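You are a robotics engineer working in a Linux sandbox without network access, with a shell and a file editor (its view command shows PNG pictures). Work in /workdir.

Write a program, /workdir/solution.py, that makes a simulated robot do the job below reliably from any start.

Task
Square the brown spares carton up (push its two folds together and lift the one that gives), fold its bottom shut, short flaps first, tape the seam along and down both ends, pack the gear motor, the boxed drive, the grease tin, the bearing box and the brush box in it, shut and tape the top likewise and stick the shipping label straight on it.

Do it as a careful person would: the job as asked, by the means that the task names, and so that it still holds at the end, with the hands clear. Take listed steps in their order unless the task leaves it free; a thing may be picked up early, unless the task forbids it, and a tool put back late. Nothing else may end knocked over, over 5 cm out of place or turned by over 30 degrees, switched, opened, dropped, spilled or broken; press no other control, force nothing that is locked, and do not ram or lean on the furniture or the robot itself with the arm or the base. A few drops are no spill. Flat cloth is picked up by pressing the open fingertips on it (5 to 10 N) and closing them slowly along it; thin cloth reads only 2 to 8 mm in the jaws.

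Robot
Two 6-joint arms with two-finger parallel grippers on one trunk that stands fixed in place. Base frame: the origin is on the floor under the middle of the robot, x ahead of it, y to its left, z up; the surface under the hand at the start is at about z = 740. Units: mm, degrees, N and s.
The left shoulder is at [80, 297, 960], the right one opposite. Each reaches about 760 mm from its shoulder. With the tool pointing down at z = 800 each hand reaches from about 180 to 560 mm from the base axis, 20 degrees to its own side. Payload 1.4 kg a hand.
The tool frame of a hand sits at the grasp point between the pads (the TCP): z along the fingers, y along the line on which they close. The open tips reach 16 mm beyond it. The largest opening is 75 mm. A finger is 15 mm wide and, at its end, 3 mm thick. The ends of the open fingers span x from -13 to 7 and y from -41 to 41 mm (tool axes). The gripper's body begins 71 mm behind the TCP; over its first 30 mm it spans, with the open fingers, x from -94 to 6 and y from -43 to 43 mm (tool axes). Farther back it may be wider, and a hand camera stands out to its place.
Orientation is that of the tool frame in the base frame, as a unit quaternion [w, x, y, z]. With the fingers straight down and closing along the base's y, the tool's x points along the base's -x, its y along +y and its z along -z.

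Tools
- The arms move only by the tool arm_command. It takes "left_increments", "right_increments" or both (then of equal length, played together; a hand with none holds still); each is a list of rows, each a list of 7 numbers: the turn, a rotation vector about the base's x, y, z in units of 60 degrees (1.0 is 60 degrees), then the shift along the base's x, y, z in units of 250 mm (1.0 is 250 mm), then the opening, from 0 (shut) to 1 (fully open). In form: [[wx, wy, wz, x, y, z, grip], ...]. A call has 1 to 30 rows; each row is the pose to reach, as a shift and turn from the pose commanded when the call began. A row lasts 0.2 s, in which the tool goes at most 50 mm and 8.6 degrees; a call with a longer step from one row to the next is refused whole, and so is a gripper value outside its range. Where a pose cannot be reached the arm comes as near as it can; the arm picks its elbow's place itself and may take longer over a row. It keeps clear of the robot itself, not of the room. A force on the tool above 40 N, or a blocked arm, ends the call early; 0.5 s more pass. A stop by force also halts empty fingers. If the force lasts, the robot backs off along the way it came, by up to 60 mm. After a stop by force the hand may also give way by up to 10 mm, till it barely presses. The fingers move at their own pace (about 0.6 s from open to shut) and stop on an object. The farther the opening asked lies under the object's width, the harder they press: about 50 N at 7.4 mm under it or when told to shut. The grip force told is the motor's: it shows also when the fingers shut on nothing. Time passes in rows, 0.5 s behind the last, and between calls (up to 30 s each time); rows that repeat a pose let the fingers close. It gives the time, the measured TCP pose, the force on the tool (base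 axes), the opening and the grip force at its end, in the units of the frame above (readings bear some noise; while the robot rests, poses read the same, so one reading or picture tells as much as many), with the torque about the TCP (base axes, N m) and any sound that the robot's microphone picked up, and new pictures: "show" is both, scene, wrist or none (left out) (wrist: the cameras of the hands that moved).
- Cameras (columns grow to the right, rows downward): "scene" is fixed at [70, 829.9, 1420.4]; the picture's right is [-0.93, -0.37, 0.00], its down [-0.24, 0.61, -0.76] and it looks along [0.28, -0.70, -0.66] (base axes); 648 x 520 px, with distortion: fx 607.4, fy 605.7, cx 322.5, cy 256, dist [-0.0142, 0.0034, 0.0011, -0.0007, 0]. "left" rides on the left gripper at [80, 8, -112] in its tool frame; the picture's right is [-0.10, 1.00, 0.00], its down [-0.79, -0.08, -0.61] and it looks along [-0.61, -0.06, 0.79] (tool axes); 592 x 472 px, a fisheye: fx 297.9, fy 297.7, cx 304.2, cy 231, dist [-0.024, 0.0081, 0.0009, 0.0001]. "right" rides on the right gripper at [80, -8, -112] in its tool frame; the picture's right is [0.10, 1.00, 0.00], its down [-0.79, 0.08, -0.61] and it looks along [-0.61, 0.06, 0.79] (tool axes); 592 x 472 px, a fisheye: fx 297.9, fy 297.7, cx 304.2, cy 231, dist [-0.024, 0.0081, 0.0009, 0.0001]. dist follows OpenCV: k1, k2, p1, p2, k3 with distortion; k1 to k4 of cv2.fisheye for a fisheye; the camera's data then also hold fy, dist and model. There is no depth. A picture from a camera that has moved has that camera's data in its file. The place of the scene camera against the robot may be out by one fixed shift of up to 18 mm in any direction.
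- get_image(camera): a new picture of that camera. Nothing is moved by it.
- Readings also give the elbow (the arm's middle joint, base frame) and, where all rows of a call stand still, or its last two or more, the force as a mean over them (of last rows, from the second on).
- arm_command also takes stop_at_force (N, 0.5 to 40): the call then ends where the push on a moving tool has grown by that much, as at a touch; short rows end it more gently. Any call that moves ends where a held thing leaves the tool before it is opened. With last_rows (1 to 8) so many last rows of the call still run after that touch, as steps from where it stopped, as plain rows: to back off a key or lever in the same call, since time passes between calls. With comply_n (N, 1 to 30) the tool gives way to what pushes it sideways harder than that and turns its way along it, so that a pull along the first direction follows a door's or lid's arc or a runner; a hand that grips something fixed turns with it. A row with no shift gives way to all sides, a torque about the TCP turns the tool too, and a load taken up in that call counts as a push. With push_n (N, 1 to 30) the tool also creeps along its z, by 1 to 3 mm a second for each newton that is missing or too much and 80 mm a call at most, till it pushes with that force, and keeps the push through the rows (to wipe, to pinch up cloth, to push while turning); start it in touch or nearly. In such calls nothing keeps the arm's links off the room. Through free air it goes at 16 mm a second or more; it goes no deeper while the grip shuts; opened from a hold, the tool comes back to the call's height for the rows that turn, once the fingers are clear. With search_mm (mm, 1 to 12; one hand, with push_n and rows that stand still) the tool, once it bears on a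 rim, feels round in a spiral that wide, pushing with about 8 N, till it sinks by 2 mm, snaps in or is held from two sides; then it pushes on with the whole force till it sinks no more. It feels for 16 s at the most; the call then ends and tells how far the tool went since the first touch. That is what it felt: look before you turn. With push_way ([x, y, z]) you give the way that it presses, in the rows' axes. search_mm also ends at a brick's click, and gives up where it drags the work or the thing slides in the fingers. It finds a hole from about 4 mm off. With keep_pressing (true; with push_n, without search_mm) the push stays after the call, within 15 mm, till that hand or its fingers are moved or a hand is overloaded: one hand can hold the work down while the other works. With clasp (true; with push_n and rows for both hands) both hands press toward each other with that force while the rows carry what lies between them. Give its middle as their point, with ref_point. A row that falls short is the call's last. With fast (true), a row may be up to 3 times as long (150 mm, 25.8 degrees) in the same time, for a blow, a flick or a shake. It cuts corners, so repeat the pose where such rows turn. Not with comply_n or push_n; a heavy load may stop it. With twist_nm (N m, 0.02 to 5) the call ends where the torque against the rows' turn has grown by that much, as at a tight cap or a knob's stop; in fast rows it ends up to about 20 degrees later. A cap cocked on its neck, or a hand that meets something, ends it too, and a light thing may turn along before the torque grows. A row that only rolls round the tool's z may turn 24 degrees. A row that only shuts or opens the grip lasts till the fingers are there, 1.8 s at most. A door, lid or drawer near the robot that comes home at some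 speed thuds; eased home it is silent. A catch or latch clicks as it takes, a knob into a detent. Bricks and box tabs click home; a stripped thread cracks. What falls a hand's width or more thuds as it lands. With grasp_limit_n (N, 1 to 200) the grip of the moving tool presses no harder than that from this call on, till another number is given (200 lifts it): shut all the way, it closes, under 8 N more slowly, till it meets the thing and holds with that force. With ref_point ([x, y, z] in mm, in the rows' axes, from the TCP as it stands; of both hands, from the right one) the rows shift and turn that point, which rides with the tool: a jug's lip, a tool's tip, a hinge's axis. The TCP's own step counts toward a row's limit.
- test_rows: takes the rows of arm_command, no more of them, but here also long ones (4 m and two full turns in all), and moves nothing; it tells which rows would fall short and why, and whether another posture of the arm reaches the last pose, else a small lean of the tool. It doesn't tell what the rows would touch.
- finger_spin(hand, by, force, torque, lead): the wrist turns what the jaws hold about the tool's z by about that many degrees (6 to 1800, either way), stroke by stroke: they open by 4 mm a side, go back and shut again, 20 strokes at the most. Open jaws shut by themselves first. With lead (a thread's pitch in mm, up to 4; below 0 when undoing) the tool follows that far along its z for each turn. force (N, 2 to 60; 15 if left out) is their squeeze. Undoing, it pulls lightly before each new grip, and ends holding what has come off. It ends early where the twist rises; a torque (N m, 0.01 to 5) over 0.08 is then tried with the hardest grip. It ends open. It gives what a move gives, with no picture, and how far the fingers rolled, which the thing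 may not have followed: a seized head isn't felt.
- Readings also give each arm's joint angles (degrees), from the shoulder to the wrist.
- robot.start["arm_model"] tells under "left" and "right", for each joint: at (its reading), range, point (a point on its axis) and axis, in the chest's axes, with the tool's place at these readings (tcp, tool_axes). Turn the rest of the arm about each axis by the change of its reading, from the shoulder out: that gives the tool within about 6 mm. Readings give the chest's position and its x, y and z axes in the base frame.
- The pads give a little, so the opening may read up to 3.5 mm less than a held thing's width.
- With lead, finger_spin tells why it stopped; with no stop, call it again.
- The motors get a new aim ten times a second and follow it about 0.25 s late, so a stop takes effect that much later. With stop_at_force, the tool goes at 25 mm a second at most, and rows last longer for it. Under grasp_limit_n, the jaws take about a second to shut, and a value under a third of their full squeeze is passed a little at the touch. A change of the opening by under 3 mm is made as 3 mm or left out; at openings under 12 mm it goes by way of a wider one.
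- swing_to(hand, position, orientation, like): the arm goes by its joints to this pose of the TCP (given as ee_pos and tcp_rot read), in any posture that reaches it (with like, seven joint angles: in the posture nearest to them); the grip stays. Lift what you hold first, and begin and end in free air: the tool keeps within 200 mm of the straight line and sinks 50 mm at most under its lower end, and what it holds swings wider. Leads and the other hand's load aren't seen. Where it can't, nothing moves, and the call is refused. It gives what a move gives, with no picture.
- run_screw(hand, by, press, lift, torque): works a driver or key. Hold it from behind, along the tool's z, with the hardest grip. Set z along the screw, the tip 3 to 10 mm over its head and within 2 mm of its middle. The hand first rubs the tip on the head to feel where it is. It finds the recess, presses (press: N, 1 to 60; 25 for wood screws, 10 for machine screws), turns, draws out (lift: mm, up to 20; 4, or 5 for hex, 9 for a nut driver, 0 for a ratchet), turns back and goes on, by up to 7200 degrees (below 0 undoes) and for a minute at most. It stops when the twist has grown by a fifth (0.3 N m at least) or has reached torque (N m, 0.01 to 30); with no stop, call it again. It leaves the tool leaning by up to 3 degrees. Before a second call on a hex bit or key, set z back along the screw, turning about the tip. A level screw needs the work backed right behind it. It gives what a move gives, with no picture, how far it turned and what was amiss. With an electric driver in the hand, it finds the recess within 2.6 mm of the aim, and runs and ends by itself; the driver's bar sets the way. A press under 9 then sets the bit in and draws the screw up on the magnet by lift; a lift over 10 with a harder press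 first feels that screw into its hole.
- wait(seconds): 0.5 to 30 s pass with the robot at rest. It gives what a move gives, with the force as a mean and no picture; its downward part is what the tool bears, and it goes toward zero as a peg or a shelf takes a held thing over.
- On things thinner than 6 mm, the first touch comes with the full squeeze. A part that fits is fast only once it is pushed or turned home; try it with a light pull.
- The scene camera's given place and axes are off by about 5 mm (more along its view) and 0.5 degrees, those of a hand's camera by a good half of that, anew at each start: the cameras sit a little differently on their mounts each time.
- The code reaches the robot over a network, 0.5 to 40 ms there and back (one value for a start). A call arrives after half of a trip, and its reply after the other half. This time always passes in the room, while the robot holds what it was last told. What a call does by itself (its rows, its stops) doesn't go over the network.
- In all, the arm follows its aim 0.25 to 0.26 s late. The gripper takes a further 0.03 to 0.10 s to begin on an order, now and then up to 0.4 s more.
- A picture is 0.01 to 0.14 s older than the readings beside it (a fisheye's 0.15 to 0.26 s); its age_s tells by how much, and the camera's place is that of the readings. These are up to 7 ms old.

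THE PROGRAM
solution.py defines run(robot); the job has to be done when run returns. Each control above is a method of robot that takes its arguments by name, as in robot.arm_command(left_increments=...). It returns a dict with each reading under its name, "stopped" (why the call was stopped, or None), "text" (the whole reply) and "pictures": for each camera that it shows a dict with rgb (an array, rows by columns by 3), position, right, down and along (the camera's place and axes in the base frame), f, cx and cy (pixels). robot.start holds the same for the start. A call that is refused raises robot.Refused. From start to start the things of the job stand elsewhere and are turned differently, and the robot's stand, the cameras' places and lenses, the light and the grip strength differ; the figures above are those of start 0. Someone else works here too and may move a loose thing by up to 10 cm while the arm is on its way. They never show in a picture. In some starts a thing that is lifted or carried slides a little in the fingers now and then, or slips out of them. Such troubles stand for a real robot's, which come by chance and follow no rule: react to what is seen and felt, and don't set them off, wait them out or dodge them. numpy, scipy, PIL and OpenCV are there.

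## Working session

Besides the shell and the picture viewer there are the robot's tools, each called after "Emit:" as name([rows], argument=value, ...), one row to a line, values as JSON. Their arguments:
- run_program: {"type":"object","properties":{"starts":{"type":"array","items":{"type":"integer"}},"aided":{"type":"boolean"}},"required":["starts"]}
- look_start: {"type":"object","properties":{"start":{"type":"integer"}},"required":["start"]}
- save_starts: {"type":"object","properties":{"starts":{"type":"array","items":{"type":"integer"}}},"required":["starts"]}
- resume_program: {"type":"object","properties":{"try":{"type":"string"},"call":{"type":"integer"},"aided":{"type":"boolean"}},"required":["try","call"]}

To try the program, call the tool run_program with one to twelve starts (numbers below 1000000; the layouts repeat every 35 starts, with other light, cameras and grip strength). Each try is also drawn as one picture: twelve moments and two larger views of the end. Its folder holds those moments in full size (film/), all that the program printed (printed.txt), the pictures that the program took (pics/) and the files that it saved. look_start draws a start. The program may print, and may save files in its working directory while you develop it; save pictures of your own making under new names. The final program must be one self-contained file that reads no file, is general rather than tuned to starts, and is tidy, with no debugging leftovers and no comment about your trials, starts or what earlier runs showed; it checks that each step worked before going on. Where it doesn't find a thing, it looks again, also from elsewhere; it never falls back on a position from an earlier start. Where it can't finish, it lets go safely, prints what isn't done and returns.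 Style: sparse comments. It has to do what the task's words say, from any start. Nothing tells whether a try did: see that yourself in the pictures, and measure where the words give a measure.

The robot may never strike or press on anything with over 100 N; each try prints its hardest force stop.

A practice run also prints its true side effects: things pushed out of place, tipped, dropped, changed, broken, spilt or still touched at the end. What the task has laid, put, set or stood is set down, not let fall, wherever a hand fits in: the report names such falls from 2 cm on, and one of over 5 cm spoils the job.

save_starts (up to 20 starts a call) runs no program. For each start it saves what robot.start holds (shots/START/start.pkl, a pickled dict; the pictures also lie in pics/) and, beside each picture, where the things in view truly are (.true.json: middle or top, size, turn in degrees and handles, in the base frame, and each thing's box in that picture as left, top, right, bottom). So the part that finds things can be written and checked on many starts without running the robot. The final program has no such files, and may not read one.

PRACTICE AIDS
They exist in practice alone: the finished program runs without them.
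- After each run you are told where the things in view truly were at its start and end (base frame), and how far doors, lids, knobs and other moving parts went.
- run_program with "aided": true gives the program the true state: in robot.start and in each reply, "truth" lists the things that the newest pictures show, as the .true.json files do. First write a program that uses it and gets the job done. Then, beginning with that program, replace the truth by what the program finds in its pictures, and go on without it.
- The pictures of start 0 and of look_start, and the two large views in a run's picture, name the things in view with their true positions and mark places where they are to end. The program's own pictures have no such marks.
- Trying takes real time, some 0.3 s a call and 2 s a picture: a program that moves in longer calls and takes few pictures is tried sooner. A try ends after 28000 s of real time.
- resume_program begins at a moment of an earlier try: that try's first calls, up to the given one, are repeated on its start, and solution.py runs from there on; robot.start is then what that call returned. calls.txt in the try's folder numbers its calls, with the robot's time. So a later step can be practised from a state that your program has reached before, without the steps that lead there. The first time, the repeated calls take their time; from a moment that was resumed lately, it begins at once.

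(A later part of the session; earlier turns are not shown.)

```bash
cd /workdir/src; sed -n 330,600p job.py
```

```text
        def go(stages, grip):
            arms.move({'left': [(*way[k], grip) for k in stages]}, speed=70, turn=25)

        self.travel(right=hold[0], left=(*way[0], .6))
        go([1], .6)
        self.pinch('left')
        arms.move({'right': hold[1:]}, speed=50)
        self.watch('wedged')
        go([2], 0)
        self.watch('started')
        arms.move({'right': [hold[1], hold[0], (hold[0][0] - 110 * c.out(k) + 20 * Z, *hold[0][1:])]}, speed=100)
        go([3, 4], 0)
        self.watch('bent')
        go([5], 0)
        go([5, 6], .4)
        c.flaps[k] = 30
        self.see_carton()

    def fold_long(self):
        self.fold_pair([(55, 10, 38), (55, 2, 35)])
        self.carton.flaps[1::2] = 50
        self.see_carton()

    def pinning(self, along, force=0, up=0):
        """The left hand's open fingers on both long flaps."""
        c = self.carton
        return pushing('left', c.at(along, 0, c.hinge - TABLE + 3.5 + up), aimed(c.az, 29), -force * Z, 1)

    def hold_shut(self):
        arms = self.arms
        self.travel(left=self.pinning(-50, up=75))
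        for height in (45, 22, 5, 2):
            arms.track({'left': self.pinning(-50, up=height)}, tries=1)
        self.note('held', arms.read['left_contact_force'])
        arms.move({'left': [self.pinning(-50, 20)]}, speed=40)
        self.carton.flaps[:] = 90
        self.watch('held')

    # Taping

    def holding(self, roller, G, force=0 * Z, weight=GUN_WEIGHT, grip=0):
        """The right hand's waypoint for a place of the gun's roller and a direction of its axes."""
        loads = (force, roller), (weight * Z, roller + G @ (GUN_MASS - ROLLER))
        return (*pressing('right', roller + G @ (HANDLE - ROLLER), G @ self.gun_grip, *loads), grip)

    def roller(self):
        p, R = self.arms.pose('right')
        return p + R @ self.gun_grip.T @ (ROLLER - HANDLE)

    def gun_load(self):
        return {'right': np.column_stack([(GUN_BALLS[:, :3] - HANDLE) @ self.gun_grip, GUN_BALLS[:, 3]])}

    def carrying_grip(self):
        gun = self.things['tape gun']
        lean = self.best('right', lambda x: (gun.at(*HANDLE) + vec(0, 90)[:, None] * Z + 0 * x[..., None], aimed(gun.az + vec(0, 0), x)),
                         [20], [45], 52, ['tape gun'], lambda x: .1 * x[:, 0], 12)[0][0]
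        return aimed(0, lean)

    def take_gun(self, grip):
        arms, self.gun_grip = self.arms, grip

        def at(lift, weight, opening):
            gun = self.things['tape gun']
            return self.holding(gun.at(*ROLLER) + lift * Z, rot(Z, gun.az), weight=weight, grip=opening)

        self.travel(right=at(90, 0, .7))
        self.spot('tape gun', self.views('right'))
        arms.move({'right': [at(60, 0, .7), at(0, 0, .7)]}, speed=80)
        arms.track({'right': at(0, 0, .7)}, within=2, tries=1, most=3)
        if not 17 < arms.grip('right', 0, hold=3, grasp_limit_n=200) < 27:
            raise Failed('the gun is not between the fingers')
        arms.move({'right': [at(5, GUN_WEIGHT, 0), at(80, GUN_WEIGHT, 0)]}, speed=80)
        return self.things.pop('tape gun')

    def put_gun(self, place):
        def at(lift, weight=GUN_WEIGHT, opening=0):
            return self.holding(place.at(*ROLLER) + lift * Z, rot(Z, place.az), weight=weight, grip=opening)

        self.travel(right=at(80), loads=self.gun_load())
        self.arms.move({'right': [at(12)]}, speed=90)
        self.arms.move({'right': [at(0), at(0, 0)]}, speed=35)
        self.arms.grip('right', .7)
        self.arms.move({'right': [at(90, 0, .7)]})
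        self.things['tape gun'] = place

    def parking_place(self, grip):
        """Where the gun can be laid down with the given grip and taken again with the working one."""
        work, boxes = self.work_place(), self.boxes('tape gun', 'carton')

        def score(x):
            G = rot(Z, x[:, 2:])
            centre = vec(x[:, :1], x[:, 1:2], TABLE)
            balls = centre + apply(G, GUN_BALLS[:, :3])
            handle = centre + apply(G, HANDLE) + vec(0, 90)[:, None] * Z
            reach = [ease('right', handle, (G @ g).repeat(2, 1), hand_balls(52), TRUNK + boxes).min(-1) for g in (grip, WORKING_GRIP)]
            clear = gaps(balls, GUN_BALLS[:, 3], boxes).min(-1)
            apart = (norm((balls - work)[..., :2]) - GUN_BALLS[:, 3]).min(-1) - 165
            inside = on_table(balls[:, 5:], self.corner).min(-1) - 20
            rooms = np.stack([2.5 * reach[0], 2.5 * reach[1], clear, apart, inside])
            return np.minimum(rooms.min(0), 30) + .1 * np.minimum(rooms, 70).sum(0)

        x, room = search(score, (200, -750, -150), (700, -100, 130), size=480)
        self.note('park', x, room)
        return Thing('tape gun', x, x[2])

    def turn_gun(self):
        """Lays the gun down turned, because the hand can take the working grip only from there."""
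        self.first_grip = self.carrying_grip()
        place = self.parking_place(self.first_grip)
        self.gun_home = self.take_gun(self.first_grip)
        self.put_gun(place)

    def aim_gun(self):
        """Where the left camera sees the roller against the carton, less where it is read; in the carton's axes."""
        c, (view,) = self.carton, self.views('left')
        fit = Fit([view], c, (4, 4, 1.5, .5, .5, .5, .5, .5), others=self.others('carton')).refine((22, 15, 10, 7) + FINE)
        view.error, seen = fit.errors[0], fit.thing
        return tape_end(view, seen.at(*(self.roller() - c.centre) @ rot(Z, c.az)), rot(Z, seen.az))

    def tape(self):
        """Tapes up the far end, along the seam and down the near end, where tipping the gun cuts the tape."""
        arms, c = self.arms, self.carton
        A, top, wall = rot(Z, c.az), c.at(0, 0, c.hinge + 3.5 - TABLE), HALF[0] + ROLLER_RADIUS
        miss = np.zeros(3)  # where the roller is, less where it is read

        def at(along, up, tilt, push=0, press=0):
            G = A @ rot(-Y, np.float64(tilt)) @ np.column_stack([-Z, X, -Y])
            return self.holding(top + A @ (vec(along, 0, up) - miss), G, A @ vec(push, 0, -press))

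        def go(*stages, speed=35, **how):
            arms.move({'right': [at(*stage) for stage in stages]}, speed=speed, **how)
            self.note(stages[-1], (self.roller() - top) @ A + miss)

        def feel(axis, place):
            miss[axis] = place - (self.roller() - top) @ A[:, axis]

        place = self.take_gun(WORKING_GRIP)
        self.travel(right=at(140, 40, 0), loads=self.gun_load())
        miss[1:] = self.aim_gun()[1:]
        go((160, 10, 0), (160, -40, 0), speed=80)
        go((wall, -40, 0, -6))
        feel(0, wall)
        go((wall, -40, 0, -8), hold=2)
        self.watch('wall')
        go((wall, 0, 0, -6), (wall + 2, 32, 0), (104, 30, 5), (102, 13, 8, 0, 7))
        feel(2, 13)
        self.watch('top')
        arms.move({'left': [self.pinning(-85, 14)], 'right': [at(60, 13, 10, 0, 7)]}, speed=35)
        miss[1] = self.aim_gun()[1]
        go((20, 13, 12, 0, 7))
        (held, R), lean, pin = arms.pose('left'), aimed(c.az - 45, 45), top + A @ vec(25, 35, 0)
        arms.move({'left': [(held + 25 * Z, R, 1)]}, speed=60)
        arms.move({'left': [(held + 35 * Z + 150 * A[:, 1], R, 0), tipped(top + A @ vec(40, 150, 40), lean)]})
        miss[0] = 0
        go((-40, 13, 35, 0, 7), (-85, 13, 48, 0, 7))
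        feel(2, 13)
        arms.move({'left': [tipped(pin + 20 * Z, lean), tipped(pin, lean), pushing('left', pin, lean, -20 * Z)]}, speed=70)
        self.watch('pinned')
        go((-120, 13, 48, 0, 6), (-158, 13, 48), (-158, -13, 48), (-wall, -13, 48, 5))
        feel(0, -wall)
        go((-wall, -47, 48, 6))
        go((-wall, -43, 26, 6), turn=15, hold=1)
        self.watch('cut')
        go((-165, -40, 30), (-175, 0, 40), (-160, 45, 40), speed=60)
        arms.move({'left': [tipped(pin + 20 * Z, lean), tipped(pin + 80 * Z + 100 * A[:, 1], lean)]})
        self.put_gun(place)
        self.see_carton()

    def return_gun(self):
        self.rest('left')
        self.take_gun(self.first_grip)
        self.put_gun(self.gun_home)
        self.gun_home = None

    # Labelling

    def take_label(self):
        """Pinches the end that sticks out of the feeder, with one finger above and one below, and draws the label off."""
        arms, c, feeder = self.arms, self.carton, self.things['label feeder']

        def poses(x):
            points = np.stack([feeder.at(-69, 0, 75), feeder.at(-190, 0, 125), c.at(-37, LABEL_ASIDE, 120), c.at(-90, LABEL_ASIDE, 190)])
            return tipped(points, aimed(vec(feeder.az, feeder.az, c.az, c.az), x[:, :1], 90 * np.sign(x[:, 1:])))[:2]

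        x, room = self.best('left', poses, (42, -1), (52, 1), 45, ['label feeder', 'carton'], lambda x: .2 * np.abs(x[:, 0] - 48) - x[:, 1])
        self.note('label', x, room)
        self.label_grip = aimed(0, x[0], 90 * np.sign(x[1]))

        def at(along, up, grip):
            feeder = self.things['label feeder']
            return tipped(feeder.at(along, 0, 75 + up), rot(Z, feeder.az) @ self.label_grip, grip)

        self.rest('right')
        self.travel(left=at(-135, 10, .6))
        for along in (-98, -69):
            self.spot('label feeder', self.views('left'))
            arms.move({'left': [at(along, 2, .6)]}, speed=40)
        arms.track({'left': at(-69, 2, .6)}, within=2, tries=1, most=3)
        arms.move({'left': [at(-67, 10, 0)]}, hold=3, grasp_limit_n=200)
        arms.move({'left': [at(-90, 16, 0), at(-130, 22, 0), at(-190, 50, 0), at(-190, 130, 0)]}, speed=60)

    def stick_label(self):
        """Sets the hanging label's far end on the carton, lowers the rest about that end, and rubs it down."""
        arms = self.arms

        def at(slope, grip=0, back=0, up=0):
            c = self.carton
            point = c.at(36 - 76 * cos(slope) - back, LABEL_ASIDE, c.hinge - TABLE + 19.5 + 76 * sin(slope) + up)
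            return tipped(point, rot(Z, c.az) @ self.label_grip, grip)

        self.travel(left=at(56, up=45), loads={'left': np.array([(x, 0, z, 22) for x in (-20, 20) for z in (40, 90)])})
        self.update_carton(self.views('left'))
        arms.move({'left': [at(56, up=15)]}, speed=50)
        arms.track({'left': at(56, up=12)}, within=1.5, tries=2, most=3)
        arms.move({'left': [at(slope) for slope in (56, 45, 30, 15, 0)]}, speed=30)
        arms.grip('left', .2)
        arms.move({'left': [at(0, .2, 15, 4), at(0, .2, 45, 20), at(0, .2, 55, 70)]}, speed=35)

    def rub_label(self):
        arms, c = self.arms, self.carton

        def at(along, grip, force=0, up=0):
            return pushing('left', c.at(along, LABEL_ASIDE, c.hinge - TABLE + 3.5 + up), aimed(c.az - 10, 24), -force * Z, grip)

        self.travel(left=at(0, 0, up=40))
        for grip, stops in ((0, (0, 42)), (0, (0, -42)), (.65, (0, 42)), (.65, (0, -42))):
            arms.move({'left': [at(0, grip, up=15), at(0, grip), at(0, grip, 9)]}, speed=50, hold=2)
            arms.move({'left': [at(stops[1], grip, 9)]}, speed=25, hold=3)
            self.note('rub', arms.read['left_contact_force'], (arms.tip('left') - c.at(0, 0, c.hinge - TABLE + 3.5)) @ rot(Z, c.az))
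            arms.move({'left': [at(stops[1], grip), at(stops[1], grip, up=20)]}, speed=60)
        arms.shift('left', 50 * Z)
        self.see_carton()

    # Turning over

    def lay_down(self):
        """Clasps the carton by a top corner and rolls it over its far edge, so that its open end faces the robot."""
        arms, c, place = self.arms, self.carton, self.work_place()
        u, v = c.out(0), c.out(1)
        start, end = c.at(-96), place + 100 * u + max(0, 140 - on_table(place, self.corner)) * X
        # Each stage: the share of the way, the distance short of the end, the height, and the hands' roll.
        share, back, height, roll = np.array([(0, 0, 162, 0), (.3, 160, 215, 8), (.7, 170, 255, 16), (1, 180, 280, 22), (1, 150, 266, 22),
                                              (1, 100, 258, 22), (1, 50, 241, 22), (1, 0, 216, 22)], float).T
        pivots = start + share[:, None] * (end - back[:, None] * u - start) + height[:, None] * Z

        def poses(x, s):
            """The pad of the lower finger meets the wall with its edge, which holds and yet lets the carton swing."""
            R = rot(v, x[:, :1] + roll) @ aimed(c.az - 90 * s, x[:, 1:2], -90 * s) @ rot(-Y, x[:, 2:])
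            return pivots + s * HALF[1] * v - TIP * R[..., 2] + 37.5 * R[..., 1] * np.sign(R[..., 2:, 1]), R

        ways = {}
        for h in HANDS:
            x, room = self.best(h, lambda x: poses(x, SIDE[h]), (-60, 30, -10), (10, 34, 15), 75, ['carton'],
                                lambda x: np.abs(x - (-30, 32, 4)) @ (.1, .2, .2))
            self.note('clasp', h, x, room)
            ways[SIDE[h]] = h, *(a[0] for a in poses(x[None], SIDE[h]))

        def at(k, gap=0, force=0, up=0):
            return [(*pressing(h, p[k] + gap * s * v + up * Z, R[k], (-force * s * v, pivots[k] + HALF[1] * s * v)), 1) for s, (h, p, R) in ways.items()]

        self.travel(**dict(zip(HANDS, at(0, 40, up=30))))
        arms.both([at(0, 15), at(0), at(0, 0, 8)], speed=50)
        arms.both([at(k, 0, 8) for k in range(1, len(pivots))], speed=65)
        self.watch('laid')
        arms.both([at(-1), at(-1, 30, up=5)], speed=60)
        self.things['carton'] = Lying('lying carton', end - 74 * u, c.az)
        self.see_carton()

    def set_upright(self):
        """Takes the lying carton by a long flap and stands it on its bottom."""
```

```bash
cd /workdir/src; sed -n 600,830p job.py; cat dev.py
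```

```text
        """Takes the lying carton by a long flap and stands it on its bottom."""
        arms, c, place = self.arms, self.carton, self.work_place()
        tip, share = vec(0, 0, 10, 27, 45, 63, 80, 90, 90), vec(0, 0, .2, .45, .7, .9, 1, 1, 1)
        height = 118.5 * cos(tip) + 92.5 * sin(tip) + vec(0, *[16] * 7, 0)
        centres = c.centre + share[:, None] * (place - c.centre) + height[:, None] * Z
        roof = [(c.at(0, 0, 235), rot(Z, c.az), vec(92.5, 83.5, 2))]
        boxes, options = TRUNK + self.boxes('carton'), []
        for hand in HANDS:
            def poses(x):
                A = rot(Z, c.az + share * (SIDE[hand] * x[:, 2:] - c.az)) @ rot(Y, tip)
                p, R = centres + apply(A, vec(-76, 81.7 * SIDE[hand], x[:, 1:2])), A @ aimed(0, x[:, :1])
                return np.hstack([p, p[:, (0, -1)] - 50 * R[..., 2][:, (0, -1)]]), np.hstack([R, R[:, (0, -1)]])

            def score(x):
                p, R = poses(x)
                rooms = [ease(hand, p, R, hand_balls(45), boxes).min(-1), ease(hand, p[:, 0], R[:, 0], hand_balls(45), roof),
                         ease(hand, p[:, 0], R[:, 0], PALM, c.boxes())]
                return np.minimum(np.min(rooms, 0), 15) - np.abs(x - (75, 20, 50)) @ (.05, .02, .02)

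            x, room = search(score, (60, -40, 0), (95, 70, 90), size=120)
            options.append((room, hand, *(a[0] for a in poses(x[None])), SIDE[hand] * x[2], x))
        self.note('upright', [(round(o[0]), o[1][0], o[5]) for o in options])
        _, hand, p, R, az = max(options, key=lambda option: option[0])[:5]
        self.rest(OTHER[hand])
        self.travel(**{hand: (p[-2], R[-2], .6)})
        arms.move({hand: [(p[0], R[0], .6)]}, speed=70)
        self.pinch(hand)
        arms.move({hand: [(a, b, 0) for a, b in zip(p[1:-3], R[1:-3])]}, speed=80, turn=28)
        self.watch('hanging')
        arms.move({hand: [(p[-3], R[-3], 0)]}, speed=30)
        self.things['carton'] = Carton(place, az, UPRIGHT)
        arms.grip(hand, .5)
        arms.move({hand: [(p[-1], R[-1], .5)]})
        self.see_carton()

    def pinch(self, hand):
        if not 1.2 < self.arms.grip(hand, 0, hold=3, grasp_limit_n=200) < 6:
            raise Failed('the flap is not between the fingers')

    # Packing

    def splay(self):
        """Bends the short flaps outward, both at once, to let a hand and its camera into the carton."""
        arms, c = self.arms, self.carton
        stages = [(0, 115), (0, 66), (-25, 66), (-50, 66), (-74, 66), (-55, 66), (-40, 66), (-40, 120)]
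        ways = {h: self.bending(h, stages, (10, -10), (50, 40), (25, 0)) for h in HANDS}

        def go(stages, grip, **how):
            arms.move({h: [(*way[k], grip) for k in stages] for h, way in ways.items()}, **how)

        self.travel(**{h: (*way[0], .6) for h, way in ways.items()})
        go([1], .6, speed=70)
        go([1], 0, hold=3, grasp_limit_n=200)
        if not all(1.2 < arms.opening(h) < 6 for h in HANDS):
            raise Failed('the flaps are not between the fingers')
        go([2, 3, 4], 0, turn=30)
        self.watch('splayed')
        go([5, 6], 0, turn=30)
        go([6, 7], .4, speed=70)
        c.flaps[::2] = -40
        self.see_carton()

    def grasp(self, thing, turn, lean, offset=0):
        """The tool's pose on one of the goods, in the thing's own axes."""
        R = aimed(turn, lean)
        return heading(turn) * np.asarray(offset)[..., None] + max(8, SIZES[thing.name][2] - 18) * Z - TIP * R[..., 2], R

    def grasp_options(self, thing):
        """For each hand and width to be spanned: the best turn of the tool at each of the LEANS, and the room that it leaves."""
        length, width, _ = SIZES[thing.name]
        A, boxes = rot(Z, thing.az), TRUNK + self.boxes(thing.name)
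        for hand, span in product(HANDS, {width, length}):
            if SIDE[hand] * thing.centre[1] > -60 and span < 60:
                turns = np.arange(0, 360, 15 if thing.name == 'grease tin' else 90 if length == width else 180) + 90.0 * (span != width)
                p, R = self.grasp(thing, turns[:, None], LEANS)
                p, R = thing.centre + apply(A, p), A @ R
                room = np.minimum(*(ease(hand, p - back * R[..., 2], R, hand_balls(span + 20), boxes) for back in (0, 70)))
                sight = p[..., None, :] + np.linspace(.1, .7, 7)[:, None] * apply(R, CAMERA[hand])[..., None, :]
                room = np.minimum(room, gaps(sight, 0, boxes).min(-1) - 8)
                yield hand, span, turns[room.argmax(0)], room.max(0)

    def plan_packing(self, thing):
        """The best grasp and way into the carton."""
        c, (length, width, tall) = self.carton, SIZES[thing.name]
        far = c.out(c.facing(X))
        left = np.cross(Z, far)
        slot = c.centre + SLOTS[thing.name][0] * far + SLOTS[thing.name][1] * left
        packed = [box for other in self.packed for box in other.boxes()]
        height = vec(0, 30, 70, 110, 150, 195)[:, None]
        plans = []
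        for hand, span, turns, outside in self.grasp_options(thing):
            along = length + width - span
            corners = np.array(list(product((-.5, 0, .5), (-.5, .5), (0, 1)))) * (along, span, tall)
            play = max(0, along - 50) / 2

            def poses(x):
                lean, offset, ahead, aside, yaw, pitch, roll = x[:, :7].T
                p, R = self.grasp(thing, 0.0, lean, offset * play)
                A = rot(Z, azimuth(-SIDE[hand] * left) + yaw) @ rot(X, roll) @ rot(-Y, pitch)
                low = apply(A[:, None], corners)[..., 2].min(1, keepdims=True)
                foot = slot + ahead[:, None] * far + aside[:, None] * left + (FLOOR - TABLE - low + x[:, 11:]) * Z
                way = (foot + apply(A, p))[:, None] + height * (Z + x[:, None, 7:8] * far + x[:, None, 8:9] * left)
                share = (height[:, 0] / 195) ** 1.5
                B = rot(-left, x[:, 9:10] * share) @ rot(far, x[:, 10:11] * share) @ A[:, None]
                return way, B @ R[:, None], way[:, :, None] + apply(B[:, :, None], (corners - p[:, None])[:, None]), foot, A

            def rooms(x):
                p, R, load, foot, _ = poses(x)
                walls = (HALF[:2] - 3.6 - np.abs((load[:, :-1] - c.centre) @ rot(Z, c.az))[..., :2]).min((1, 2, 3))
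                reach, clear = joints_for(hand, p, R)[1].min(-1), ease(hand, p, R, hand_balls(span + 12), c.boxes(20), False).min(-1)
                others = np.minimum(gaps(load[:, :2], 0, packed).min((1, 2)), 3 + ease(hand, p[:, 0], R[:, 0], hand_balls(span + 12), packed, False))
                return np.stack([np.interp(x[:, 0], LEANS, outside), reach, clear, walls, others]), norm(foot - slot)

            def score(x):
                room, off = rooms(x)
                tilt = np.hypot(x[:, 5], x[:, 6])
                lack = np.maximum(vec(6, 5, 11, 6, 5)[:, None] - room, 0)
                return -lack.sum(0) - .15 * off - .1 * tilt - np.maximum(tilt - 16, 0) - .05 * np.abs(x[:, 4]) - np.abs(x[:, 1]) - .2 * x[:, 11]

            x, value = search(score, (-25, -1, -8, -8, -10, -16, -16, -.3, -.4, -5, -25, 0), (20, 1, 8, 8, 10, 16, 16, .3, .4, 35, 25, 8), rounds=12)
            p, R, _, foot, A = (a[0] for a in poses(x[None]))
            turn = turns[np.abs(LEANS - x[0]).argmin()]
            plans.append(dict(value=value, hand=hand, span=span, grasp=self.grasp(thing, turn, x[0], x[1] * play), way=list(zip(p, R)), x=x,
                              rooms=rooms(x[None])[0][:, 0], place=Thing(thing.name, foot, azimuth(A[:, 0]) + 90 * (span != width), FLOOR)))
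        return max(plans, key=lambda plan: plan['value'])

    def plan_relay(self, thing):
        """A grasp, and a free spot near the arm from which the thing can be taken with upright fingers."""
        plans = []
        for hand, span, turns, room in self.grasp_options(thing):
            value = np.minimum(room, 10) - .05 * np.abs(LEANS)
            k = value.argmax()
            plans.append(dict(value=value[k], hand=hand, span=span, grasp=self.grasp(thing, turns[k], LEANS[k])))
        plan = max(plans, key=lambda plan: plan['value'])
        hand, (p, R), boxes = plan['hand'], plan['grasp'], self.boxes(thing.name)
        base = vec(60, 300 * SIDE[hand], TABLE)

        def poses(x):
            spot, A = base + x[:, :1] * heading(x[:, 1]), rot(Z, x[:, 1] + x[:, 2] - azimuth(-R[:, 0]))
            return spot, spot + apply(A, p), A @ R

        def score(x):
            spot, p, R = poses(x)
            free = gaps(spot + 20 * Z, SIZES[thing.name][0] / 2, boxes)
            room = np.minimum(np.minimum(ease(hand, p, R, hand_balls(75), TRUNK + boxes), free - 15), on_table(spot, self.corner) - 50)
            return np.minimum(room, 15) + .1 * np.minimum(gaps(spot + 90 * Z, 0, boxes), 120) - .1 * np.abs(x[:, 0] - 330) - .02 * np.abs(x[:, 2])

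        x = search(score, (250, -70, -70), (520, 70, 70), size=120)[0]
        spot, p, Q = (a[0] for a in poses(x[None]))
        self.note('relay', plan['value'], x)
        return dict(plan, way=[(p, Q), (p + 30 * Z, Q), (p + 95 * Z, Q)], place=Thing(thing.name, spot, azimuth((Q @ R.T)[:, 0])))

    def carry(self, name, plan):
        """Takes one of the goods and sets it down as planned. Tells whether it was still where the plan expects it."""
        arms, hand, span, planned = self.arms, plan['hand'], plan['span'], self.things[name]
        wide = min(1, (span + 22) / 75)

        def at(back, opening):
            thing, (p, R) = self.things[name], plan['grasp']
            A = rot(Z, planned.az + wrap(thing.az - planned.az, 90) * (name != 'grease tin'))
            return thing.centre + A @ (p - back * R[:, 2]), A @ R, opening

        def take():
            for back in (32, 0):
                if not self.spot(name, self.views(hand)) or norm(self.things[name].centre - planned.centre) > 20:
                    return False
                arms.move({hand: [at(back, wide)]}, speed=45)
                if arms.off(hand) > 13:
                    return False
            arms.track({hand: at(0, wide)}, within=2, tries=1, most=3)
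            return abs(arms.grip(hand, 0, hold=2, grasp_limit_n=SQUEEZE[name]) - span + 1.5) < 6

        above = at(75, wide)
        self.travel(**{hand: above})
        if not take():
            arms.grip(hand, wide)
            arms.move({hand: [above]})
            self.find_again(name)
            return False
        arms.shift(hand, 95 * Z, speed=90)
        self.note('lifted', arms.opening(hand), arms.pose(hand)[0] - arms.aim[hand][0])
        del self.things[name]
        size, (p, R) = vec(*SIZES[name]), plan['grasp']
        load = np.column_stack([(np.array(list(product((-.3, .3), [0], [.5]))) * size - p) @ R, [size[1] * .6] * 2])
        self.travel(loads={hand: load}, **{hand: (*plan['way'][-1], 0)})
        arms.move({hand: [(p, R, 0) for p, R in plan['way'][-2:0:-1]]}, speed=80)
        arms.move({hand: [(*plan['way'][0], 0)]}, speed=35)
        self.note('down', arms.pose(hand)[0] - arms.aim[hand][0])
        free = (span + 12) / 75
        arms.grip(hand, free)
        arms.move({hand: [(p, R, free) for p, R in plan['way'][1:]]}, speed=90)
        self.things[name] = plan['place']
        return True

    def pack(self, name):
        relayed = False
        for _ in range(5):
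            plan = self.plan_packing(self.things[name])
            self.note('plan', plan['hand'], plan['value'], plan['rooms'], plan['x'])
            relay = not relayed and plan['rooms'][0] < 8 and plan['rooms'].min() < 3
            if relay:
                plan = self.plan_relay(self.things[name])
            self.rest(OTHER[plan['hand']])
            if self.carry(name, plan):
                if not relay:
                    self.packed.append(self.things.pop(name))
                    return self.see_carton()
                relayed = True
        raise Failed('the %s keeps moving' % name)

    def steps(self):
        return [('look round', self.survey), ('slide the flat carton', self.slide_flat), ('square the carton', self.square), ('stand the carton up', self.stand_up),
                ('fold the short bottom flaps', self.fold_short), ('turn the carton', lambda: self.turn_carton(-20)),
                ('turn the gun', self.turn_gun),
                ('fold the long bottom flaps', self.fold_long), ('hold the bottom shut', self.hold_shut), ('tape the bottom', self.tape),
                ('lay the carton down', self.lay_down), ('set the carton upright', self.set_upright),
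                ('turn the carton', lambda: self.turn_carton(90)),
                ('spread the short flaps', self.splay), *[('pack the ' + name, lambda name=name: self.pack(name)) for name in GOODS],
                ('fold the short top flaps', self.fold_short), ('turn the carton', lambda: self.turn_carton(-25)),
                ('start a long top flap', self.start_long_flap), ('fold the long top flaps', self.fold_long), ('hold the top shut', self.hold_shut), ('tape the top', self.tape),
                ('take the label', self.take_label), ('stick the label on', self.stick_label), ('rub the label down', self.rub_label),
                ('put the gun back', self.return_gun), ('clear the hands', lambda: self.rest(*HANDS))]


import pickle, base64, json, sys
np.set_printoptions(precision=1, suppress=True, linewidth=200)
PARTS = {'left wall': ((-116.7,0,0), None), 'right wall': ((116.7,0,0), None), 'back wall': ((0,0,81.7), None), 'carton': ((0,0,-81.7), None)}
for e_, s_ in (('bottom', -1), ('top', 1)):
    PARTS.update({'left %s flap' % e_: ((-116.7,46.7*s_,0), (0,0,-s_)), 'right %s flap' % e_: ((116.7,46.7*s_,0), (0,0,s_)),
                  'front %s flap' % e_: ((0,50.5*s_,-81.7), (s_,0,0)), 'back %s flap' % e_: ((0,50.5*s_,81.7), (-s_,0,0))})
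def merged(shots):
    return {t['name'].replace('brown spares ', '').replace('carton ', '').replace('red ', ''): t for s in shots for t in s['truth'] or []}
def cpose(t):
    M, W = [], []
    for k, v in t.items():
        if k in PARTS:
            p, a = PARTS[k]
            if a is None: M.append(p); W.append(v['centre'])
            else:
                for s in (-50, 50): M.append(vec(*p) + s * vec(*a)); W.append(vec(*v['pivot']) + s * vec(*v['axis']))
    M, W = np.array(M, float), np.array(W, float)
    if len(M) < 3: return None
    R = Rotation.align_vectors(W - W.mean(0), M - M.mean(0))[0].as_matrix()
    return W.mean(0) - R @ M.mean(0), R
def true_thing(name, t):
    az = t['yaw'] + (0 if name == 'tape gun' else 90)
    return Thing(name, t['centre'], wrap(az, 180) if name != 'tape gun' else az)
def true_flat(t):
    k = next(k for k in ('left wall', 'back wall', 'right wall') if k in t); az = azimuth(-vec(*t[k]['axis']))
    if 'carton' in t: az = t['carton']['yaw'] + 90
    return Thing('flat carton', vec(*t[k]['centre']) - {'l': 116, 'b': -79.5, 'r': -115.5}[k[0]] * heading(az + 90), az)
def true_carton(t, old):
    c, A = cpose(t); end = 'top' if A[2, 1] > 0 else 'bottom'
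    az = old.az + wrap(azimuth(A[:, 0]) - old.az, 180)
    new = Carton(c, az, old.hinge, old.flaps)
    for name, way in (('left', -A[:, 0]), ('right', A[:, 0]), ('front', -A[:, 2]), ('back', A[:, 2])):
        if '%s %s flap' % (name, end) in t: new.flaps[new.facing(way)] = t['%s %s flap' % (name, end)]['now']
    return new
def describe(t):
    r = cpose(t)
    if r is None: return 'unseen'
    c, A = r; w = [v['now'] for k, v in t.items() if k.endswith('t wall')][:1]
    fl = ' '.join('%s=%d' % (''.join(x[0] for x in k.split()[:2]), v['now']) for k, v in sorted(t.items()) if 'flap' in k and abs(v['now']) > 2)
    return 'c%s az%.0f tip%.0f lean%.0f w%s %s' % (np.round(c), wrap(azimuth(A[:, 2]) + 45, 180) + 45, np.degrees(np.arccos(np.clip(-A[2, 1], -1, 1))), np.degrees(np.arcsin(A[2, 2])), w, fl)


class DevArms(Arms):
    def picture(self, hand):
        s = Arms.picture(self, hand); s['truth'] = self.read.get('truth'); s['time'] = self.read['time_s']; s['tag'] = LOG['tag']
        LOG['shots'].append(dict(s, rgb=cv2.imencode('.png', s['rgb'])[1], belief=pickle.dumps(plain(LOG['job']))))
        return s
    def ask(self, control, **args):
        r = Arms.ask(self, control, **args)
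        for ln in r.get('text', '').split('\n'):
            if (ln.split(':')[0] not in r or ' hand ' in ln.split(':')[0] or 'sound' in ln or ln.startswith('stopped')) and 'joints allow' not in ln and ln.strip() and ln != 'taken':
                print('   >> %.0f' % r['time_s'], ln[:60], ln[60:][-70:])
        return r


def plain(job):
    def pack(v):
        if isinstance(v, Thing): return ('#', type(v).__name__, dict(vars(v)))
        if isinstance(v, list): return [pack(x) for x in v]
        return {k: pack(x) for k, x in v.items()} if isinstance(v, dict) else v
    return pack({k: v for k, v in vars(job).items() if k != 'arms'})
def unpack(v):
    if isinstance(v, tuple) and len(v) == 3 and isinstance(v[0], str) and v[0] == '#':
        o = object.__new__(globals()[v[1]]); o.__dict__.update(v[2]); return o
    if isinstance(v, list): return [unpack(x) for x in v]
    return {k: unpack(x) for k, x in v.items()} if isinstance(v, dict) else v
LOG = dict(shots=[], marks=[], tag='')


class Dev(Job):
    def __init__(self, robot):
        Job.__init__(self, robot); self.arms = DevArms(robot); LOG['job'] = self
    def note(self, *a):
        print(' ', *[np.round(x, 1) if isinstance(x, float) else x for x in a])
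    def watch(self, tag='', cam='scene'):
        if not WATCH: return
        t = merged([dict(truth=self.arms.ask('get_image', camera=cam).get('truth')) if cam == 'scene' else self.arms.picture(cam)])
        print('  ~', tag, describe(t), *[('%s%s' % (h[0], np.round(self.arms.pose(h)[0] - self.arms.aim[h][0]))) for h in HANDS])
        return t
    def views(self, *hands):
        LOG['tag'] = sys._getframe(1).f_code.co_name + '/' + sys._getframe(2).f_code.co_name
        return Job.views(self, *hands)
    def survey(self):
        Job.survey(self); t = merged(LOG['shots'])
        if t: print('  corner', self.corner[:2], *[compare(v, t) for v in self.things.values()])
    def update_carton(self, views):
        g = self.carton; fit = Job.update_carton(self, views); t = merged([v.shot for v in views]); c = self.carton
        print('  seen' if fit else '  UNSEEN', 'moved', np.round(c.centre - g.centre)[:2], round(c.az - g.az), compare(c, t), 'sh%.0f' % getattr(c, 'shear', 0), np.round(getattr(c, 'flaps', [])), '|', describe(t))
        if 'label' in LOG['step'] and 'shipping label' in t and cpose(t):
            T = true_carton(t, c); print('    label', (vec(*t['shipping label']['centre']) - T.centre) @ rot(Z, T.az), t['shipping label']['yaw'] + 90 - T.az, t['shipping label']['foot_top_z'])
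        if 'pack' in LOG['step'] and self.packed and self.packed[-1].name in t and cpose(t):
            k = self.packed[-1]; T = true_carton(t, c)
            print('    ', k.name, np.round((vec(*t[k.name]['centre']) - T.centre) @ rot(Z, T.az - 90)), t[k.name]['yaw'], 'plan', np.round((k.centre - g.centre) @ rot(Z, g.az - 90))[:2], {a: v for a, v in t[k.name].items() if 'tilt' in a or 'lean' in a})
        return fit
    def spot(self, name, views, *a):
        g = self.things[name]; ok = Job.spot(self, name, views, *a); c = self.things[name]
        print('  spot' if ok else '  UNSPOTTED', 'moved', np.round(c.centre - g.centre)[:2], round(c.az - g.az), compare(c, merged([v.shot for v in views])))
        return ok
    def aim_gun(self):
        seen = Job.aim_gun(self); t = merged(LOG['shots'][-1:]); g = t.get('tape gun', {}); G = self.arms.pose('right')[1] @ self.gun_grip.T; err = None
        if 'handles' in g:
            d = unit(vec(*g['handles'][0]) - vec(*g['centre'])); e = unit(G @ vec(-93.4, -17, 0))
            T = rot(np.cross(e, d), np.degrees(np.arccos(e @ d))) @ G; c = self.carton; A = rot(Z, c.az); now = cpose(t)
            err = (vec(*g['centre']) + T @ vec(141, -50, 0) - self.roller() + ((c.centre - now[0]) * (1, 1, 0) if now else 0)) @ A
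        print('  aim', seen, 'true', err); return seen


def compare(c, t):
    try:
        if c.name == 'label feeder': l = t['shipping label']; T = true_thing(c.name, dict(l, centre=vec(*l['centre']) + 26 * heading(l['yaw'] + 90)))
        elif c.name == 'flat carton': T = true_flat(t)
        elif c.name == 'carton': T = true_carton(t, c)
        elif c.name == 'tube': p, A = cpose(t); T = Thing('tube', p, azimuth(A[:, 1]))
        elif c.name == 'lying carton': p, A = cpose(t); T = Thing('tube', p + 38.5 * A[:, 1], azimuth(-A[:, 1]))
        else: T = true_thing(c.name, t[c.name])
    except Exception: return c.name[:4] + '?'
    return '%s(%d,%d,%d)' % (c.name[:4], *np.round(c.centre - T.centre)[:2], round(wrap(c.az - T.az, min(180, LOOKS.get(c.name, (0, 0, 180))[2]))))


def NOTE(*a):
    if a[0] != 'find' or a[2] < .5 or a[3] < .3: print('   ', *['%.2f' % x if isinstance(x, (float, np.floating)) else x for x in a], end=';')


def run(robot):
    job = Dev(robot); first = 0
    if RESUME:
        first, state, job.arms.aim = pickle.loads(base64.b64decode(RESUME)); job.__dict__.update(unpack(state))
    try:
        for k, (name, step) in enumerate(job.steps()):
            if first <= k < LAST:
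                LOG["tag"] = LOG["step"] = name; print('[%d] %s t=%.0f' % (k, name, job.arms.read['time_s'])); step()
                LOG['marks'].append((k + 1, job.arms.read['time_s'], pickle.dumps((k + 1, plain(job), job.arms.aim))))
    except Failed as e:
        import traceback; print('FAILED', e, [f.name + ':%d' % f.lineno for f in traceback.extract_tb(e.__traceback__)][1:4])
    finally:
        pickle.dump({k: v for k, v in LOG.items() if k != 'job'}, open('log.pkl', 'wb'))
```

```bash
cd /workdir/src; cat eyes.py
```

```text
# Seeing. A thing is found by its colours, and then its outline is fitted to the edges in the pictures.

def ramp(x, zero, one):
    return np.clip((x - zero) / (one - zero), 0, 1)


def look_up(image, pixels):
    if not pixels.size:
        return np.zeros(pixels.shape[:2] + image.shape[2:])
    return cv2.remap(np.float32(image), np.float32(pixels), None, cv2.INTER_LINEAR)


def stacked(boxes):
    return [np.array(part) for part in zip(*boxes)]


def edge_marks(boxes, step):
    """Points along the boxes' edges, as their box, the axis along the edge, and their place in half sizes."""
    marks = [(i, axis, *np.roll((t, a, b), axis)) for i, (_, _, half) in enumerate(boxes) for axis in range(3)
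             for n in [int(2 * half[axis] / step + .5)] for t in (2 * np.arange(n) + 1) / max(n, 1) - 1 for a in (-1, 1) for b in (-1, 1)]
    marks = np.array(marks)
    return marks[:, 0].astype(int), marks[:, 1].astype(int), marks[:, 2:]


def marked(boxes, marks):
    middle, axes, half = (part[marks[0]] for part in stacked(boxes))
    return middle + apply(axes, half * marks[2])


def cast(origin, rays, boxes):
    """How far each ray goes to the first box, and the normal of the face that it meets."""
    middle, axes, half = stacked(boxes)
    start = np.einsum('bi,bij->jb', origin - middle, axes)[:, None]
    slope = 1 / (rays @ axes.transpose(2, 1, 0) + 1e-12)
    centre, reach = -start * slope, half.T[:, None] * np.abs(slope)
    enter = (centre - reach).max(0)
    enter[(enter < 0) | (enter > (centre + reach).min(0))] = 1e6
    ray, box = np.arange(len(rays)), enter.argmin(1)
    return enter[ray, box], axes[box, :, (centre - reach)[:, ray, box].argmax(0)]


class View:
    """A hand camera's picture. `error` is the turn about the TCP and the shift by which the hand is off its readings."""
    DOUBT = vec(3, 3, 3, 4.5, 4.5, 4.5)

    def __init__(self, shot):
        self.shot, self.error = shot, np.zeros(6)
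        self.pivot, self.axes = shot['poses'][shot['hand']][0], np.column_stack([shot['right'], shot['down'], shot['along']])
        logs = np.log(cv2.GaussianBlur(np.float32(shot['rgb']), (0, 0), .7) + 6)
        rows, columns = logs.shape[:2]
        grey = np.median(logs[-50:-7, columns // 2 - 40:columns // 2 + 50], (0, 1))  # the gripper's body
        r, g, b = np.moveaxis(logs - grey + grey.mean(), -1, 0)
        light, warm, green = (r + g + b) / 3, r - b, g - (r + b) / 2
        self.tones = np.dstack([light, .7 * warm, green])
        self.free = self.uncovered([box for hand, pose in shot['poses'].items() for box in arm_boxes(hand, *pose)]) * (light > 2.4)
        plain = ramp(np.hypot(warm, 2 * green), .45, .25)
        table = vec(*np.meshgrid(np.arange(340, 620, 8), np.arange(-400, 500, 8)), TABLE)
        lights, usable = self.sample(light, table), self.sample(plain * self.free, table) > .9
        mat = np.median(lights[usable]) if usable.sum() > 30 else np.median(light[plain * self.free > .9])
        even = np.float32((np.abs(light - mat) < .3) * plain * self.free)
        mat = mat + cv2.blur(even * (light - mat), (90, 90)) / (cv2.blur(even, (90, 90)) + .02)
        bright = (light - mat) / np.clip(5.56 - mat, .3, .8)
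        yellow, red = ramp(green - .2 * warm, .1, .2) * ramp(warm, .8, 1.1), ramp(-green, .1, .3) * ramp(warm, .3, .7)
        tin, blue = ramp(green + .5 * warm, .5, .7) * ramp(warm, .2, 0), ramp(-warm, .4, .8) * ramp(green + .3 * warm, .15, 0)
        cloth = ramp(green - .3 * warm, .08, .2) * ramp(warm, .15, 0) * (1 - blue)
        card = ramp(warm - 1.2 * np.abs(green - .13 * warm), .15, .5) * (1 - yellow) * (1 - red)
        ground = np.maximum(ramp(np.hypot(warm, 2 * green), .7, .3) * ramp(light - mat, -.6, -.3) * ramp(bright, .45, .15),
                            cloth * (1 - tin) * ramp(bright, .45, .15))
        self.colours = dict(card=card, yellow=yellow, red=red, tin=tin, blue=blue,
                            white=plain * ramp(bright, .35, .7), dark=ramp(np.abs(warm) + np.abs(green), .5, .3) * ramp(mat - light, .35, .7),
                            gun=np.maximum(red, card * ramp(warm, .5, 1.1)), tape=card * ramp(warm, 1.15, 1.45), cloth=cloth, any=1 - ground)

    def uncovered(self, boxes):
        """The part of the picture that none of the boxes covers."""
        free, (eye, axes) = np.ones(self.tones.shape[:2], np.uint8), self.camera()
        for box in boxes:
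            points = marked([box], edge_marks([box], max(box[2]) / 2.5))
            ahead = points[unit(points - eye) @ axes[:, 2] > .15]
            if len(ahead) > 2 and gaps(eye, 0, [box]) > 5:
                cv2.fillConvexPoly(free, cv2.convexHull(np.int32(self.project(ahead))), 0)
        return np.float32(cv2.erode(free, np.ones((5, 5), np.uint8)))

    def camera(self, error=None):
        error = self.error if error is None else error
        R = rot(error[:3], norm(error[:3]))
        return self.pivot + R @ (self.shot['position'] - self.pivot) + error[3:], R @ self.axes

    def project(self, points, error=None):
        (place, axes), shot = self.camera(error), self.shot
        x, y, z = np.moveaxis((points - place) @ axes, -1, 0)
        r = np.hypot(x, y) + 1e-9
        angle = np.minimum(np.arctan2(r, z), 1.7)
        scale = angle * np.polyval([*shot['dist'][3::-1], 1], angle ** 2) / r
        return vec(shot['cx'] + shot['f'] * scale * x, shot['cy'] + shot['fy'] * scale * y)

    def sample(self, image, points):
        """The picture at a grid of points."""
        return look_up(image, self.project(points))


class Fit:
    """Fits a thing's outline, and if `loose` the hands' errors too, to the edges in some views."""

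    def __init__(self, views, thing, spread, loose=True, others=()):
        self.views, self.guess, self.others = views, thing, list(others)
        self.spread = np.concatenate([spread] + [View.DOUBT * (1 if loose else 1e-4)] * len(views))
        self.prior = np.concatenate([np.zeros(len(spread))] + [view.error for view in views])
        self.x, self.count = self.prior.copy(), len(spread)
        self.marks = edge_marks(thing.outline(), 9 if thing.name in SPREADS else 4)
        colour = 'card' if thing.name in SPREADS else {'tape gun': 'gun', 'label feeder': 'white'}.get(thing.name, 'any')
        self.images = [np.float32(np.dstack([view.colours[colour], view.tones])) for view in views]

    @property
    def thing(self):
        return self.guess.varied(self.x[:self.count])

    @property
    def errors(self):
        return self.x[self.count:].reshape(-1, 6)

    def as_read(self):
        """The thing where the hands' readings will have it."""
        error, thing = self.errors.mean(0), self.thing
        thing.centre, thing.az = thing.centre - error[3:] * (1, 1, 0), thing.az - error[2]
        return thing

    def edges(self, reach):
        """For each view: the marks in sight, their normals in the picture, their weights, and how like an edge it looks along the normals."""
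        boxes = self.thing.outline()
        points, along = marked(boxes, self.marks), stacked(boxes)[1][self.marks[0], :, self.marks[1]]
        for view, error, image in zip(self.views, self.errors, self.images):
            eye = view.camera(error)[0]
            rays, far = unit(points - eye), norm(points - eye)
            seen = np.flatnonzero(cast(eye, rays, boxes + self.others)[0] > far - 1)
            across = unit(np.cross(rays[seen], along[seen]))
            (a, faces_a), (b, faces_b) = (cast(eye, unit(rays[seen] + s * .004 * across), boxes) for s in (1, -1))
            side = 1.0 * (a < 1e6) - (b < 1e6)
            pixels = view.project(points[seen], error)
            tangent = unit(view.project(points[seen] + along[seen], error) - pixels)
            normal = tangent[:, ::-1] * (1, -1)
            normal *= np.sign(dot(normal, view.project(points[seen] + across, error) - pixels))[:, None]
            keep = (side != 0) | (a < 1e6) & ((np.abs(dot(faces_a, faces_b)) < .8) | (np.abs(a - b) > .04 * far[seen]))
            lines = pixels[:, None] + np.arange(-reach - 2, reach + 3)[:, None] * normal[:, None]
            free = look_up(view.free, lines)
            keep &= free[:, reach:reach + 5].all(1)
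            line = look_up(image, lines)
            step = (.4 * (line[:, 4:] - line[:, :-4]) + .6 * (line[:, 3:-1] - line[:, 1:-3])) * (free[:, 4:] * free[:, :-4])[..., None]
            contrast = norm(step[..., 1:])
            contrast = contrast / (contrast + .1)
            like = np.where(side[:, None] == 0, contrast, .7 * np.maximum(side[:, None] * step[..., 0], 0) + .3 * contrast)
            weight = np.where(side == 0, .4, 1) * norm(np.cross(rays[seen], along[seen]))
            yield seen[keep], normal[keep], weight[keep], like[keep]

    def support(self):
        """How much of the outline the pictures bear out: as a sum in which the rest counts against it, and as a share."""
        weight, like = (np.concatenate(part) for part in zip(*((w, like.max(1)) for _, _, w, like in self.edges(1))))
        return weight @ (like - .4), weight @ (like > .45) / (weight.sum() + 2)

    def refine(self, widths=(22, 15, 10, 7, 5, 3.5, 2.5, 2, 1.5)):
        for width in widths:
            reach, steps = int(2 * width + 1), .2 * np.eye(len(self.x))
            moved = [marked(self.guess.varied((self.x + step)[:self.count]).outline(), self.marks) for step in (0 * self.x, *steps[:self.count])]
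            slopes, offsets, weights = [], [], []
            for k, (seen, normal, weight, like) in enumerate(self.edges(reach)):
                view, error, rows = self.views[k], self.errors[k], np.arange(len(seen))
                peak = (like[:, 1:-1] >= like[:, :-2]) & (like[:, 1:-1] > like[:, 2:])
                vote = peak * like[:, 1:-1] ** 2 * np.exp(-.5 * (np.arange(1 - reach, reach) / width) ** 2)
                best = vote.argmax(1)
                before, at, after = (like[rows, best + i] for i in range(3))
                offsets.append(best + 1 - reach + np.clip((after - before) / (4 * at - 2 * before - 2 * after + 1e-6), -.5, .5))
                weights.append(weight * vote[rows, best])
                pixels, slope = view.project(moved[0][seen], error), np.zeros((len(seen), len(self.x)))
                for i in range(self.count):
                    slope[:, i] = dot(view.project(moved[i + 1][seen], error) - pixels, normal) / .2
                for i in range(6):
                    slope[:, self.count + 6 * k + i] = dot(view.project(moved[0][seen], error + .2 * np.eye(6)[i]) - pixels, normal) / .2
                slopes.append(slope)
            J, r, w = (np.concatenate(part) for part in (slopes, offsets, weights))
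            scale, change = max(1, width / 3), 0 * self.x
            for _ in range(5):
                Jw = J.T * w / (1 + ((r - J @ change) / scale / 1.5) ** 2) / scale ** 2 / 4
                change = np.linalg.solve(Jw @ J + np.diag(self.spread ** -2), Jw @ r - (self.x - self.prior) / self.spread ** 2)
            self.x = self.x + change
        return self

    def scan(self, i, values):
        """Tries values for one of the thing's numbers and keeps the best."""
        def support(value):
            self.x[i] = value
            return self.support()[0] - .12 * min(abs(value), 30)

        self.x[i] = self.prior[i] = max(values, key=support)


# How far a guess of the carton may be out: in x, y and turn, then in shear and in its flaps.
SPREADS = {'flat carton': (25, 25, 10), 'tube': (25, 25, 10, 8), 'lying carton': (25, 25, 10, 1), 'carton': (25, 25, 10, 3, 12, 12, 12, 12)}
FINE = (5, 3.5, 2.5, 2, 1.5)
GRID = vec(*np.meshgrid(np.arange(100, 840, 4.0), np.arange(-760, 720, 4.0), indexing='ij'), TABLE)
# For each thing: its colour, the height at which that shows best, and the turn after which it looks the same.
LOOKS = {'flat carton': ('card', 10, 180), 'tape gun': ('red', 45, 360), 'label feeder': ('white', 75, 180), 'boxed drive': ('white', 30, 180),
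         'bearing box': ('blue', 20, 90), 'brush box': ('yellow', 18, 180), 'grease tin': ('tin', 26, 1), 'gear motor': ('dark', 28, 360)}


def from_above(views, colour, height=0, others=()):
    """How much of a colour the views show on a level plane over the GRID, leaving out what other things account for."""
    points, masks = GRID + height * Z, [view.free * view.uncovered(others) for view in views]
    steep = [unit(view.camera()[0] - points)[..., 2] ** 3 for view in views]
    shown = sum(w * view.sample(view.colours[colour] * mask, points) for view, mask, w in zip(views, masks, steep))
    return shown / (sum(w * view.sample(mask, points) for view, mask, w in zip(views, masks, steep)) + .05)


def footprint_fills(views, name, others, turns):
    """For each turn of a thing and each place on the GRID: how well its colour fills its footprint and no more."""
    colour, height, _ = LOOKS[name]
    own = np.float32(from_above(views, colour, height, others))
    shape = np.float32(from_above(views, 'any', height, others)) if colour in ('tin', 'dark') else own
    offsets = np.arange(-70, 71) * 4.0
    points = vec(*np.meshgrid(offsets, offsets, indexing='ij'), TABLE + height)
    for az in turns:
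        gap = gaps(points, 0, [(c, R, half + 50 * Z) for c, R, half in Thing(name, (0, 0), az).outline()])
        inside, ring = (np.float32(part / part.sum()) for part in (gap < 0, (gap > 6) & (gap < 30)))
        yield np.minimum(cv2.filter2D(shape, -1, inside - ring), 3 * cv2.filter2D(own, -1, inside))


def find(views, name, others, allowed, guess=None, loose=True):
    """The best fit of a thing among others, or None if nothing looks like it."""
    period = LOOKS[name][2]
    turns = np.arange(0, period, 12) - 90.0
    fills = np.array(list(footprint_fills(views, name, others, turns))) * allowed
    starts, left = [guess] if guess else [], fills.copy()
    for _ in range(5):
        k, i, j = np.unravel_index(left.argmax(), left.shape)
        starts.append(Thing(name, GRID[i, j], turns[k]))
        left[np.abs(wrap(turns - turns[k], period)) < 40, max(i - 3, 0):i + 4, max(j - 3, 0):j + 4] = 0

    def fill(thing):
        return fills[np.abs(wrap(turns - thing.az, period)) < 15][:, norm(GRID - thing.centre) < 18].max(initial=0)

    widths = (30, 22, 15, 10, 7) if name in SPREADS else (15, 10, 7) if loose else (7,)
    fits = [Fit(views, thing, (30, 30, 15), loose, others).refine(widths + FINE) for thing in starts]
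    share, filled, fit = max(((fit.support()[1], fill(fit.thing), fit) for fit in fits), key=lambda found: found[0] + found[1])
    NOTE('find', name, share, filled)
    return fit if share > .35 and filled > .2 else None


def table_corner(views):
    """The table's near right corner, from where its green cloth begins."""
    cloth = cv2.blur(from_above(views, 'cloth'), (3, 3))
    front, right = (np.argmax(line[4:] - line[:-4] - .002 * np.arange(len(line) - 4)) + 2 for line in (
        cloth[:80].mean(1) / cloth[:80].mean(1).max(), cloth[60:130, :90].mean(0)))
    return GRID[front, right]


def on_table(points, corner):
    """How far points lie inside the working part of the table."""
    x, y, _ = np.moveaxis(points - corner, -1, 0)
    return np.minimum(np.minimum(x, 500 - x), y)


def find_all(views):
    """The table's corner, and whichever things can be found. The flat carton also tells the hands' errors."""
    flat = find(views, 'flat carton', [], 1)
    if not flat:
        return None, {}
    for view, error in zip(views, flat.errors):
        view.error = error
    corner, things = table_corner(views), {'carton': flat.thing}
    for name in list(LOOKS)[1:]:
        fit = find(views, name, [box for thing in things.values() for box in thing.boxes()], on_table(GRID, corner) > -20, loose=False)
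        if fit:
            things[name] = fit.thing
    return corner, things


def displaced(views, guess):
    """The guess, shifted and turned to where it covers the most card."""
    boxes = guess.outline()
    points = marked(boxes, edge_marks(boxes, 60)) - guess.centre
    tries = vec(*np.meshgrid(*[np.arange(-130, 131, 13)] * 2, np.arange(-32, 33, 8))).reshape(-1, 3)
    points = guess.centre + (tries * (1, 1, 0))[:, None] + points @ np.swapaxes(rot(Z, tries[:, 2]), 1, 2)
    cover = sum(view.sample(cv2.blur(view.colours['card'] * view.free + .5 * (1 - view.free), (15, 15)), points).mean(1) for view in views)
    return guess.varied(np.concatenate([tries[cover.argmax()], 0 * np.array(SPREADS[guess.name][3:])]))


def fit_carton(views, guess, others):
    """The best of several fits of the carton, begun round the guess or, failing that, farther off. None if none holds."""
    def fitted(start, first):
        fit = Fit(views, start, SPREADS[guess.name], others=others).refine(first + (7, 5))
        for i in range(4, fit.count):
            fit.scan(i, np.arange(-70, 106, 5) - guess.flaps[i - 4])
        return fit.refine((7,) + FINE)

    fits = [fitted(guess, first) for first in ((15, 10), (36, 28, 22, 15, 10))]
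    if max(fit.support()[1] for fit in fits) < .8:
        fits += [fitted(displaced(views, guess), first) for first in ((15, 10), (36, 28, 22, 15, 10))]
    fit = max(fits, key=lambda fit: fit.support()[0])
    NOTE('fit', guess.name, fit.support()[1])
    return fit if fit.support()[1] > .6 else None


def tape_end(view, guess, A):
    """How far to the side of and above a guessed place the gun's roller is seen, by the tape that runs round it."""
    aside, up = np.meshgrid(np.arange(-64, 65.0), np.arange(-50, 51.0))
    image = view.sample(view.colours['tape'] * view.free, guess + vec(0, aside, up) @ A.T)
    inside = (np.abs(aside) < 24) & (np.abs(up + 2) < 11)
    ring = (np.abs(aside) < 34) & (np.abs(up + 7) < 16) & ~inside
    fill = cv2.filter2D(image, -1, np.float32(inside / inside.sum() - ring / ring.sum())) * (np.abs(aside) < 32) * (np.abs(up) < 26)
    NOTE('roller', fill.max())
    return vec(0, aside.flat[fill.argmax()], up.flat[fill.argmax()]) if fill.max() > .4 else None
```

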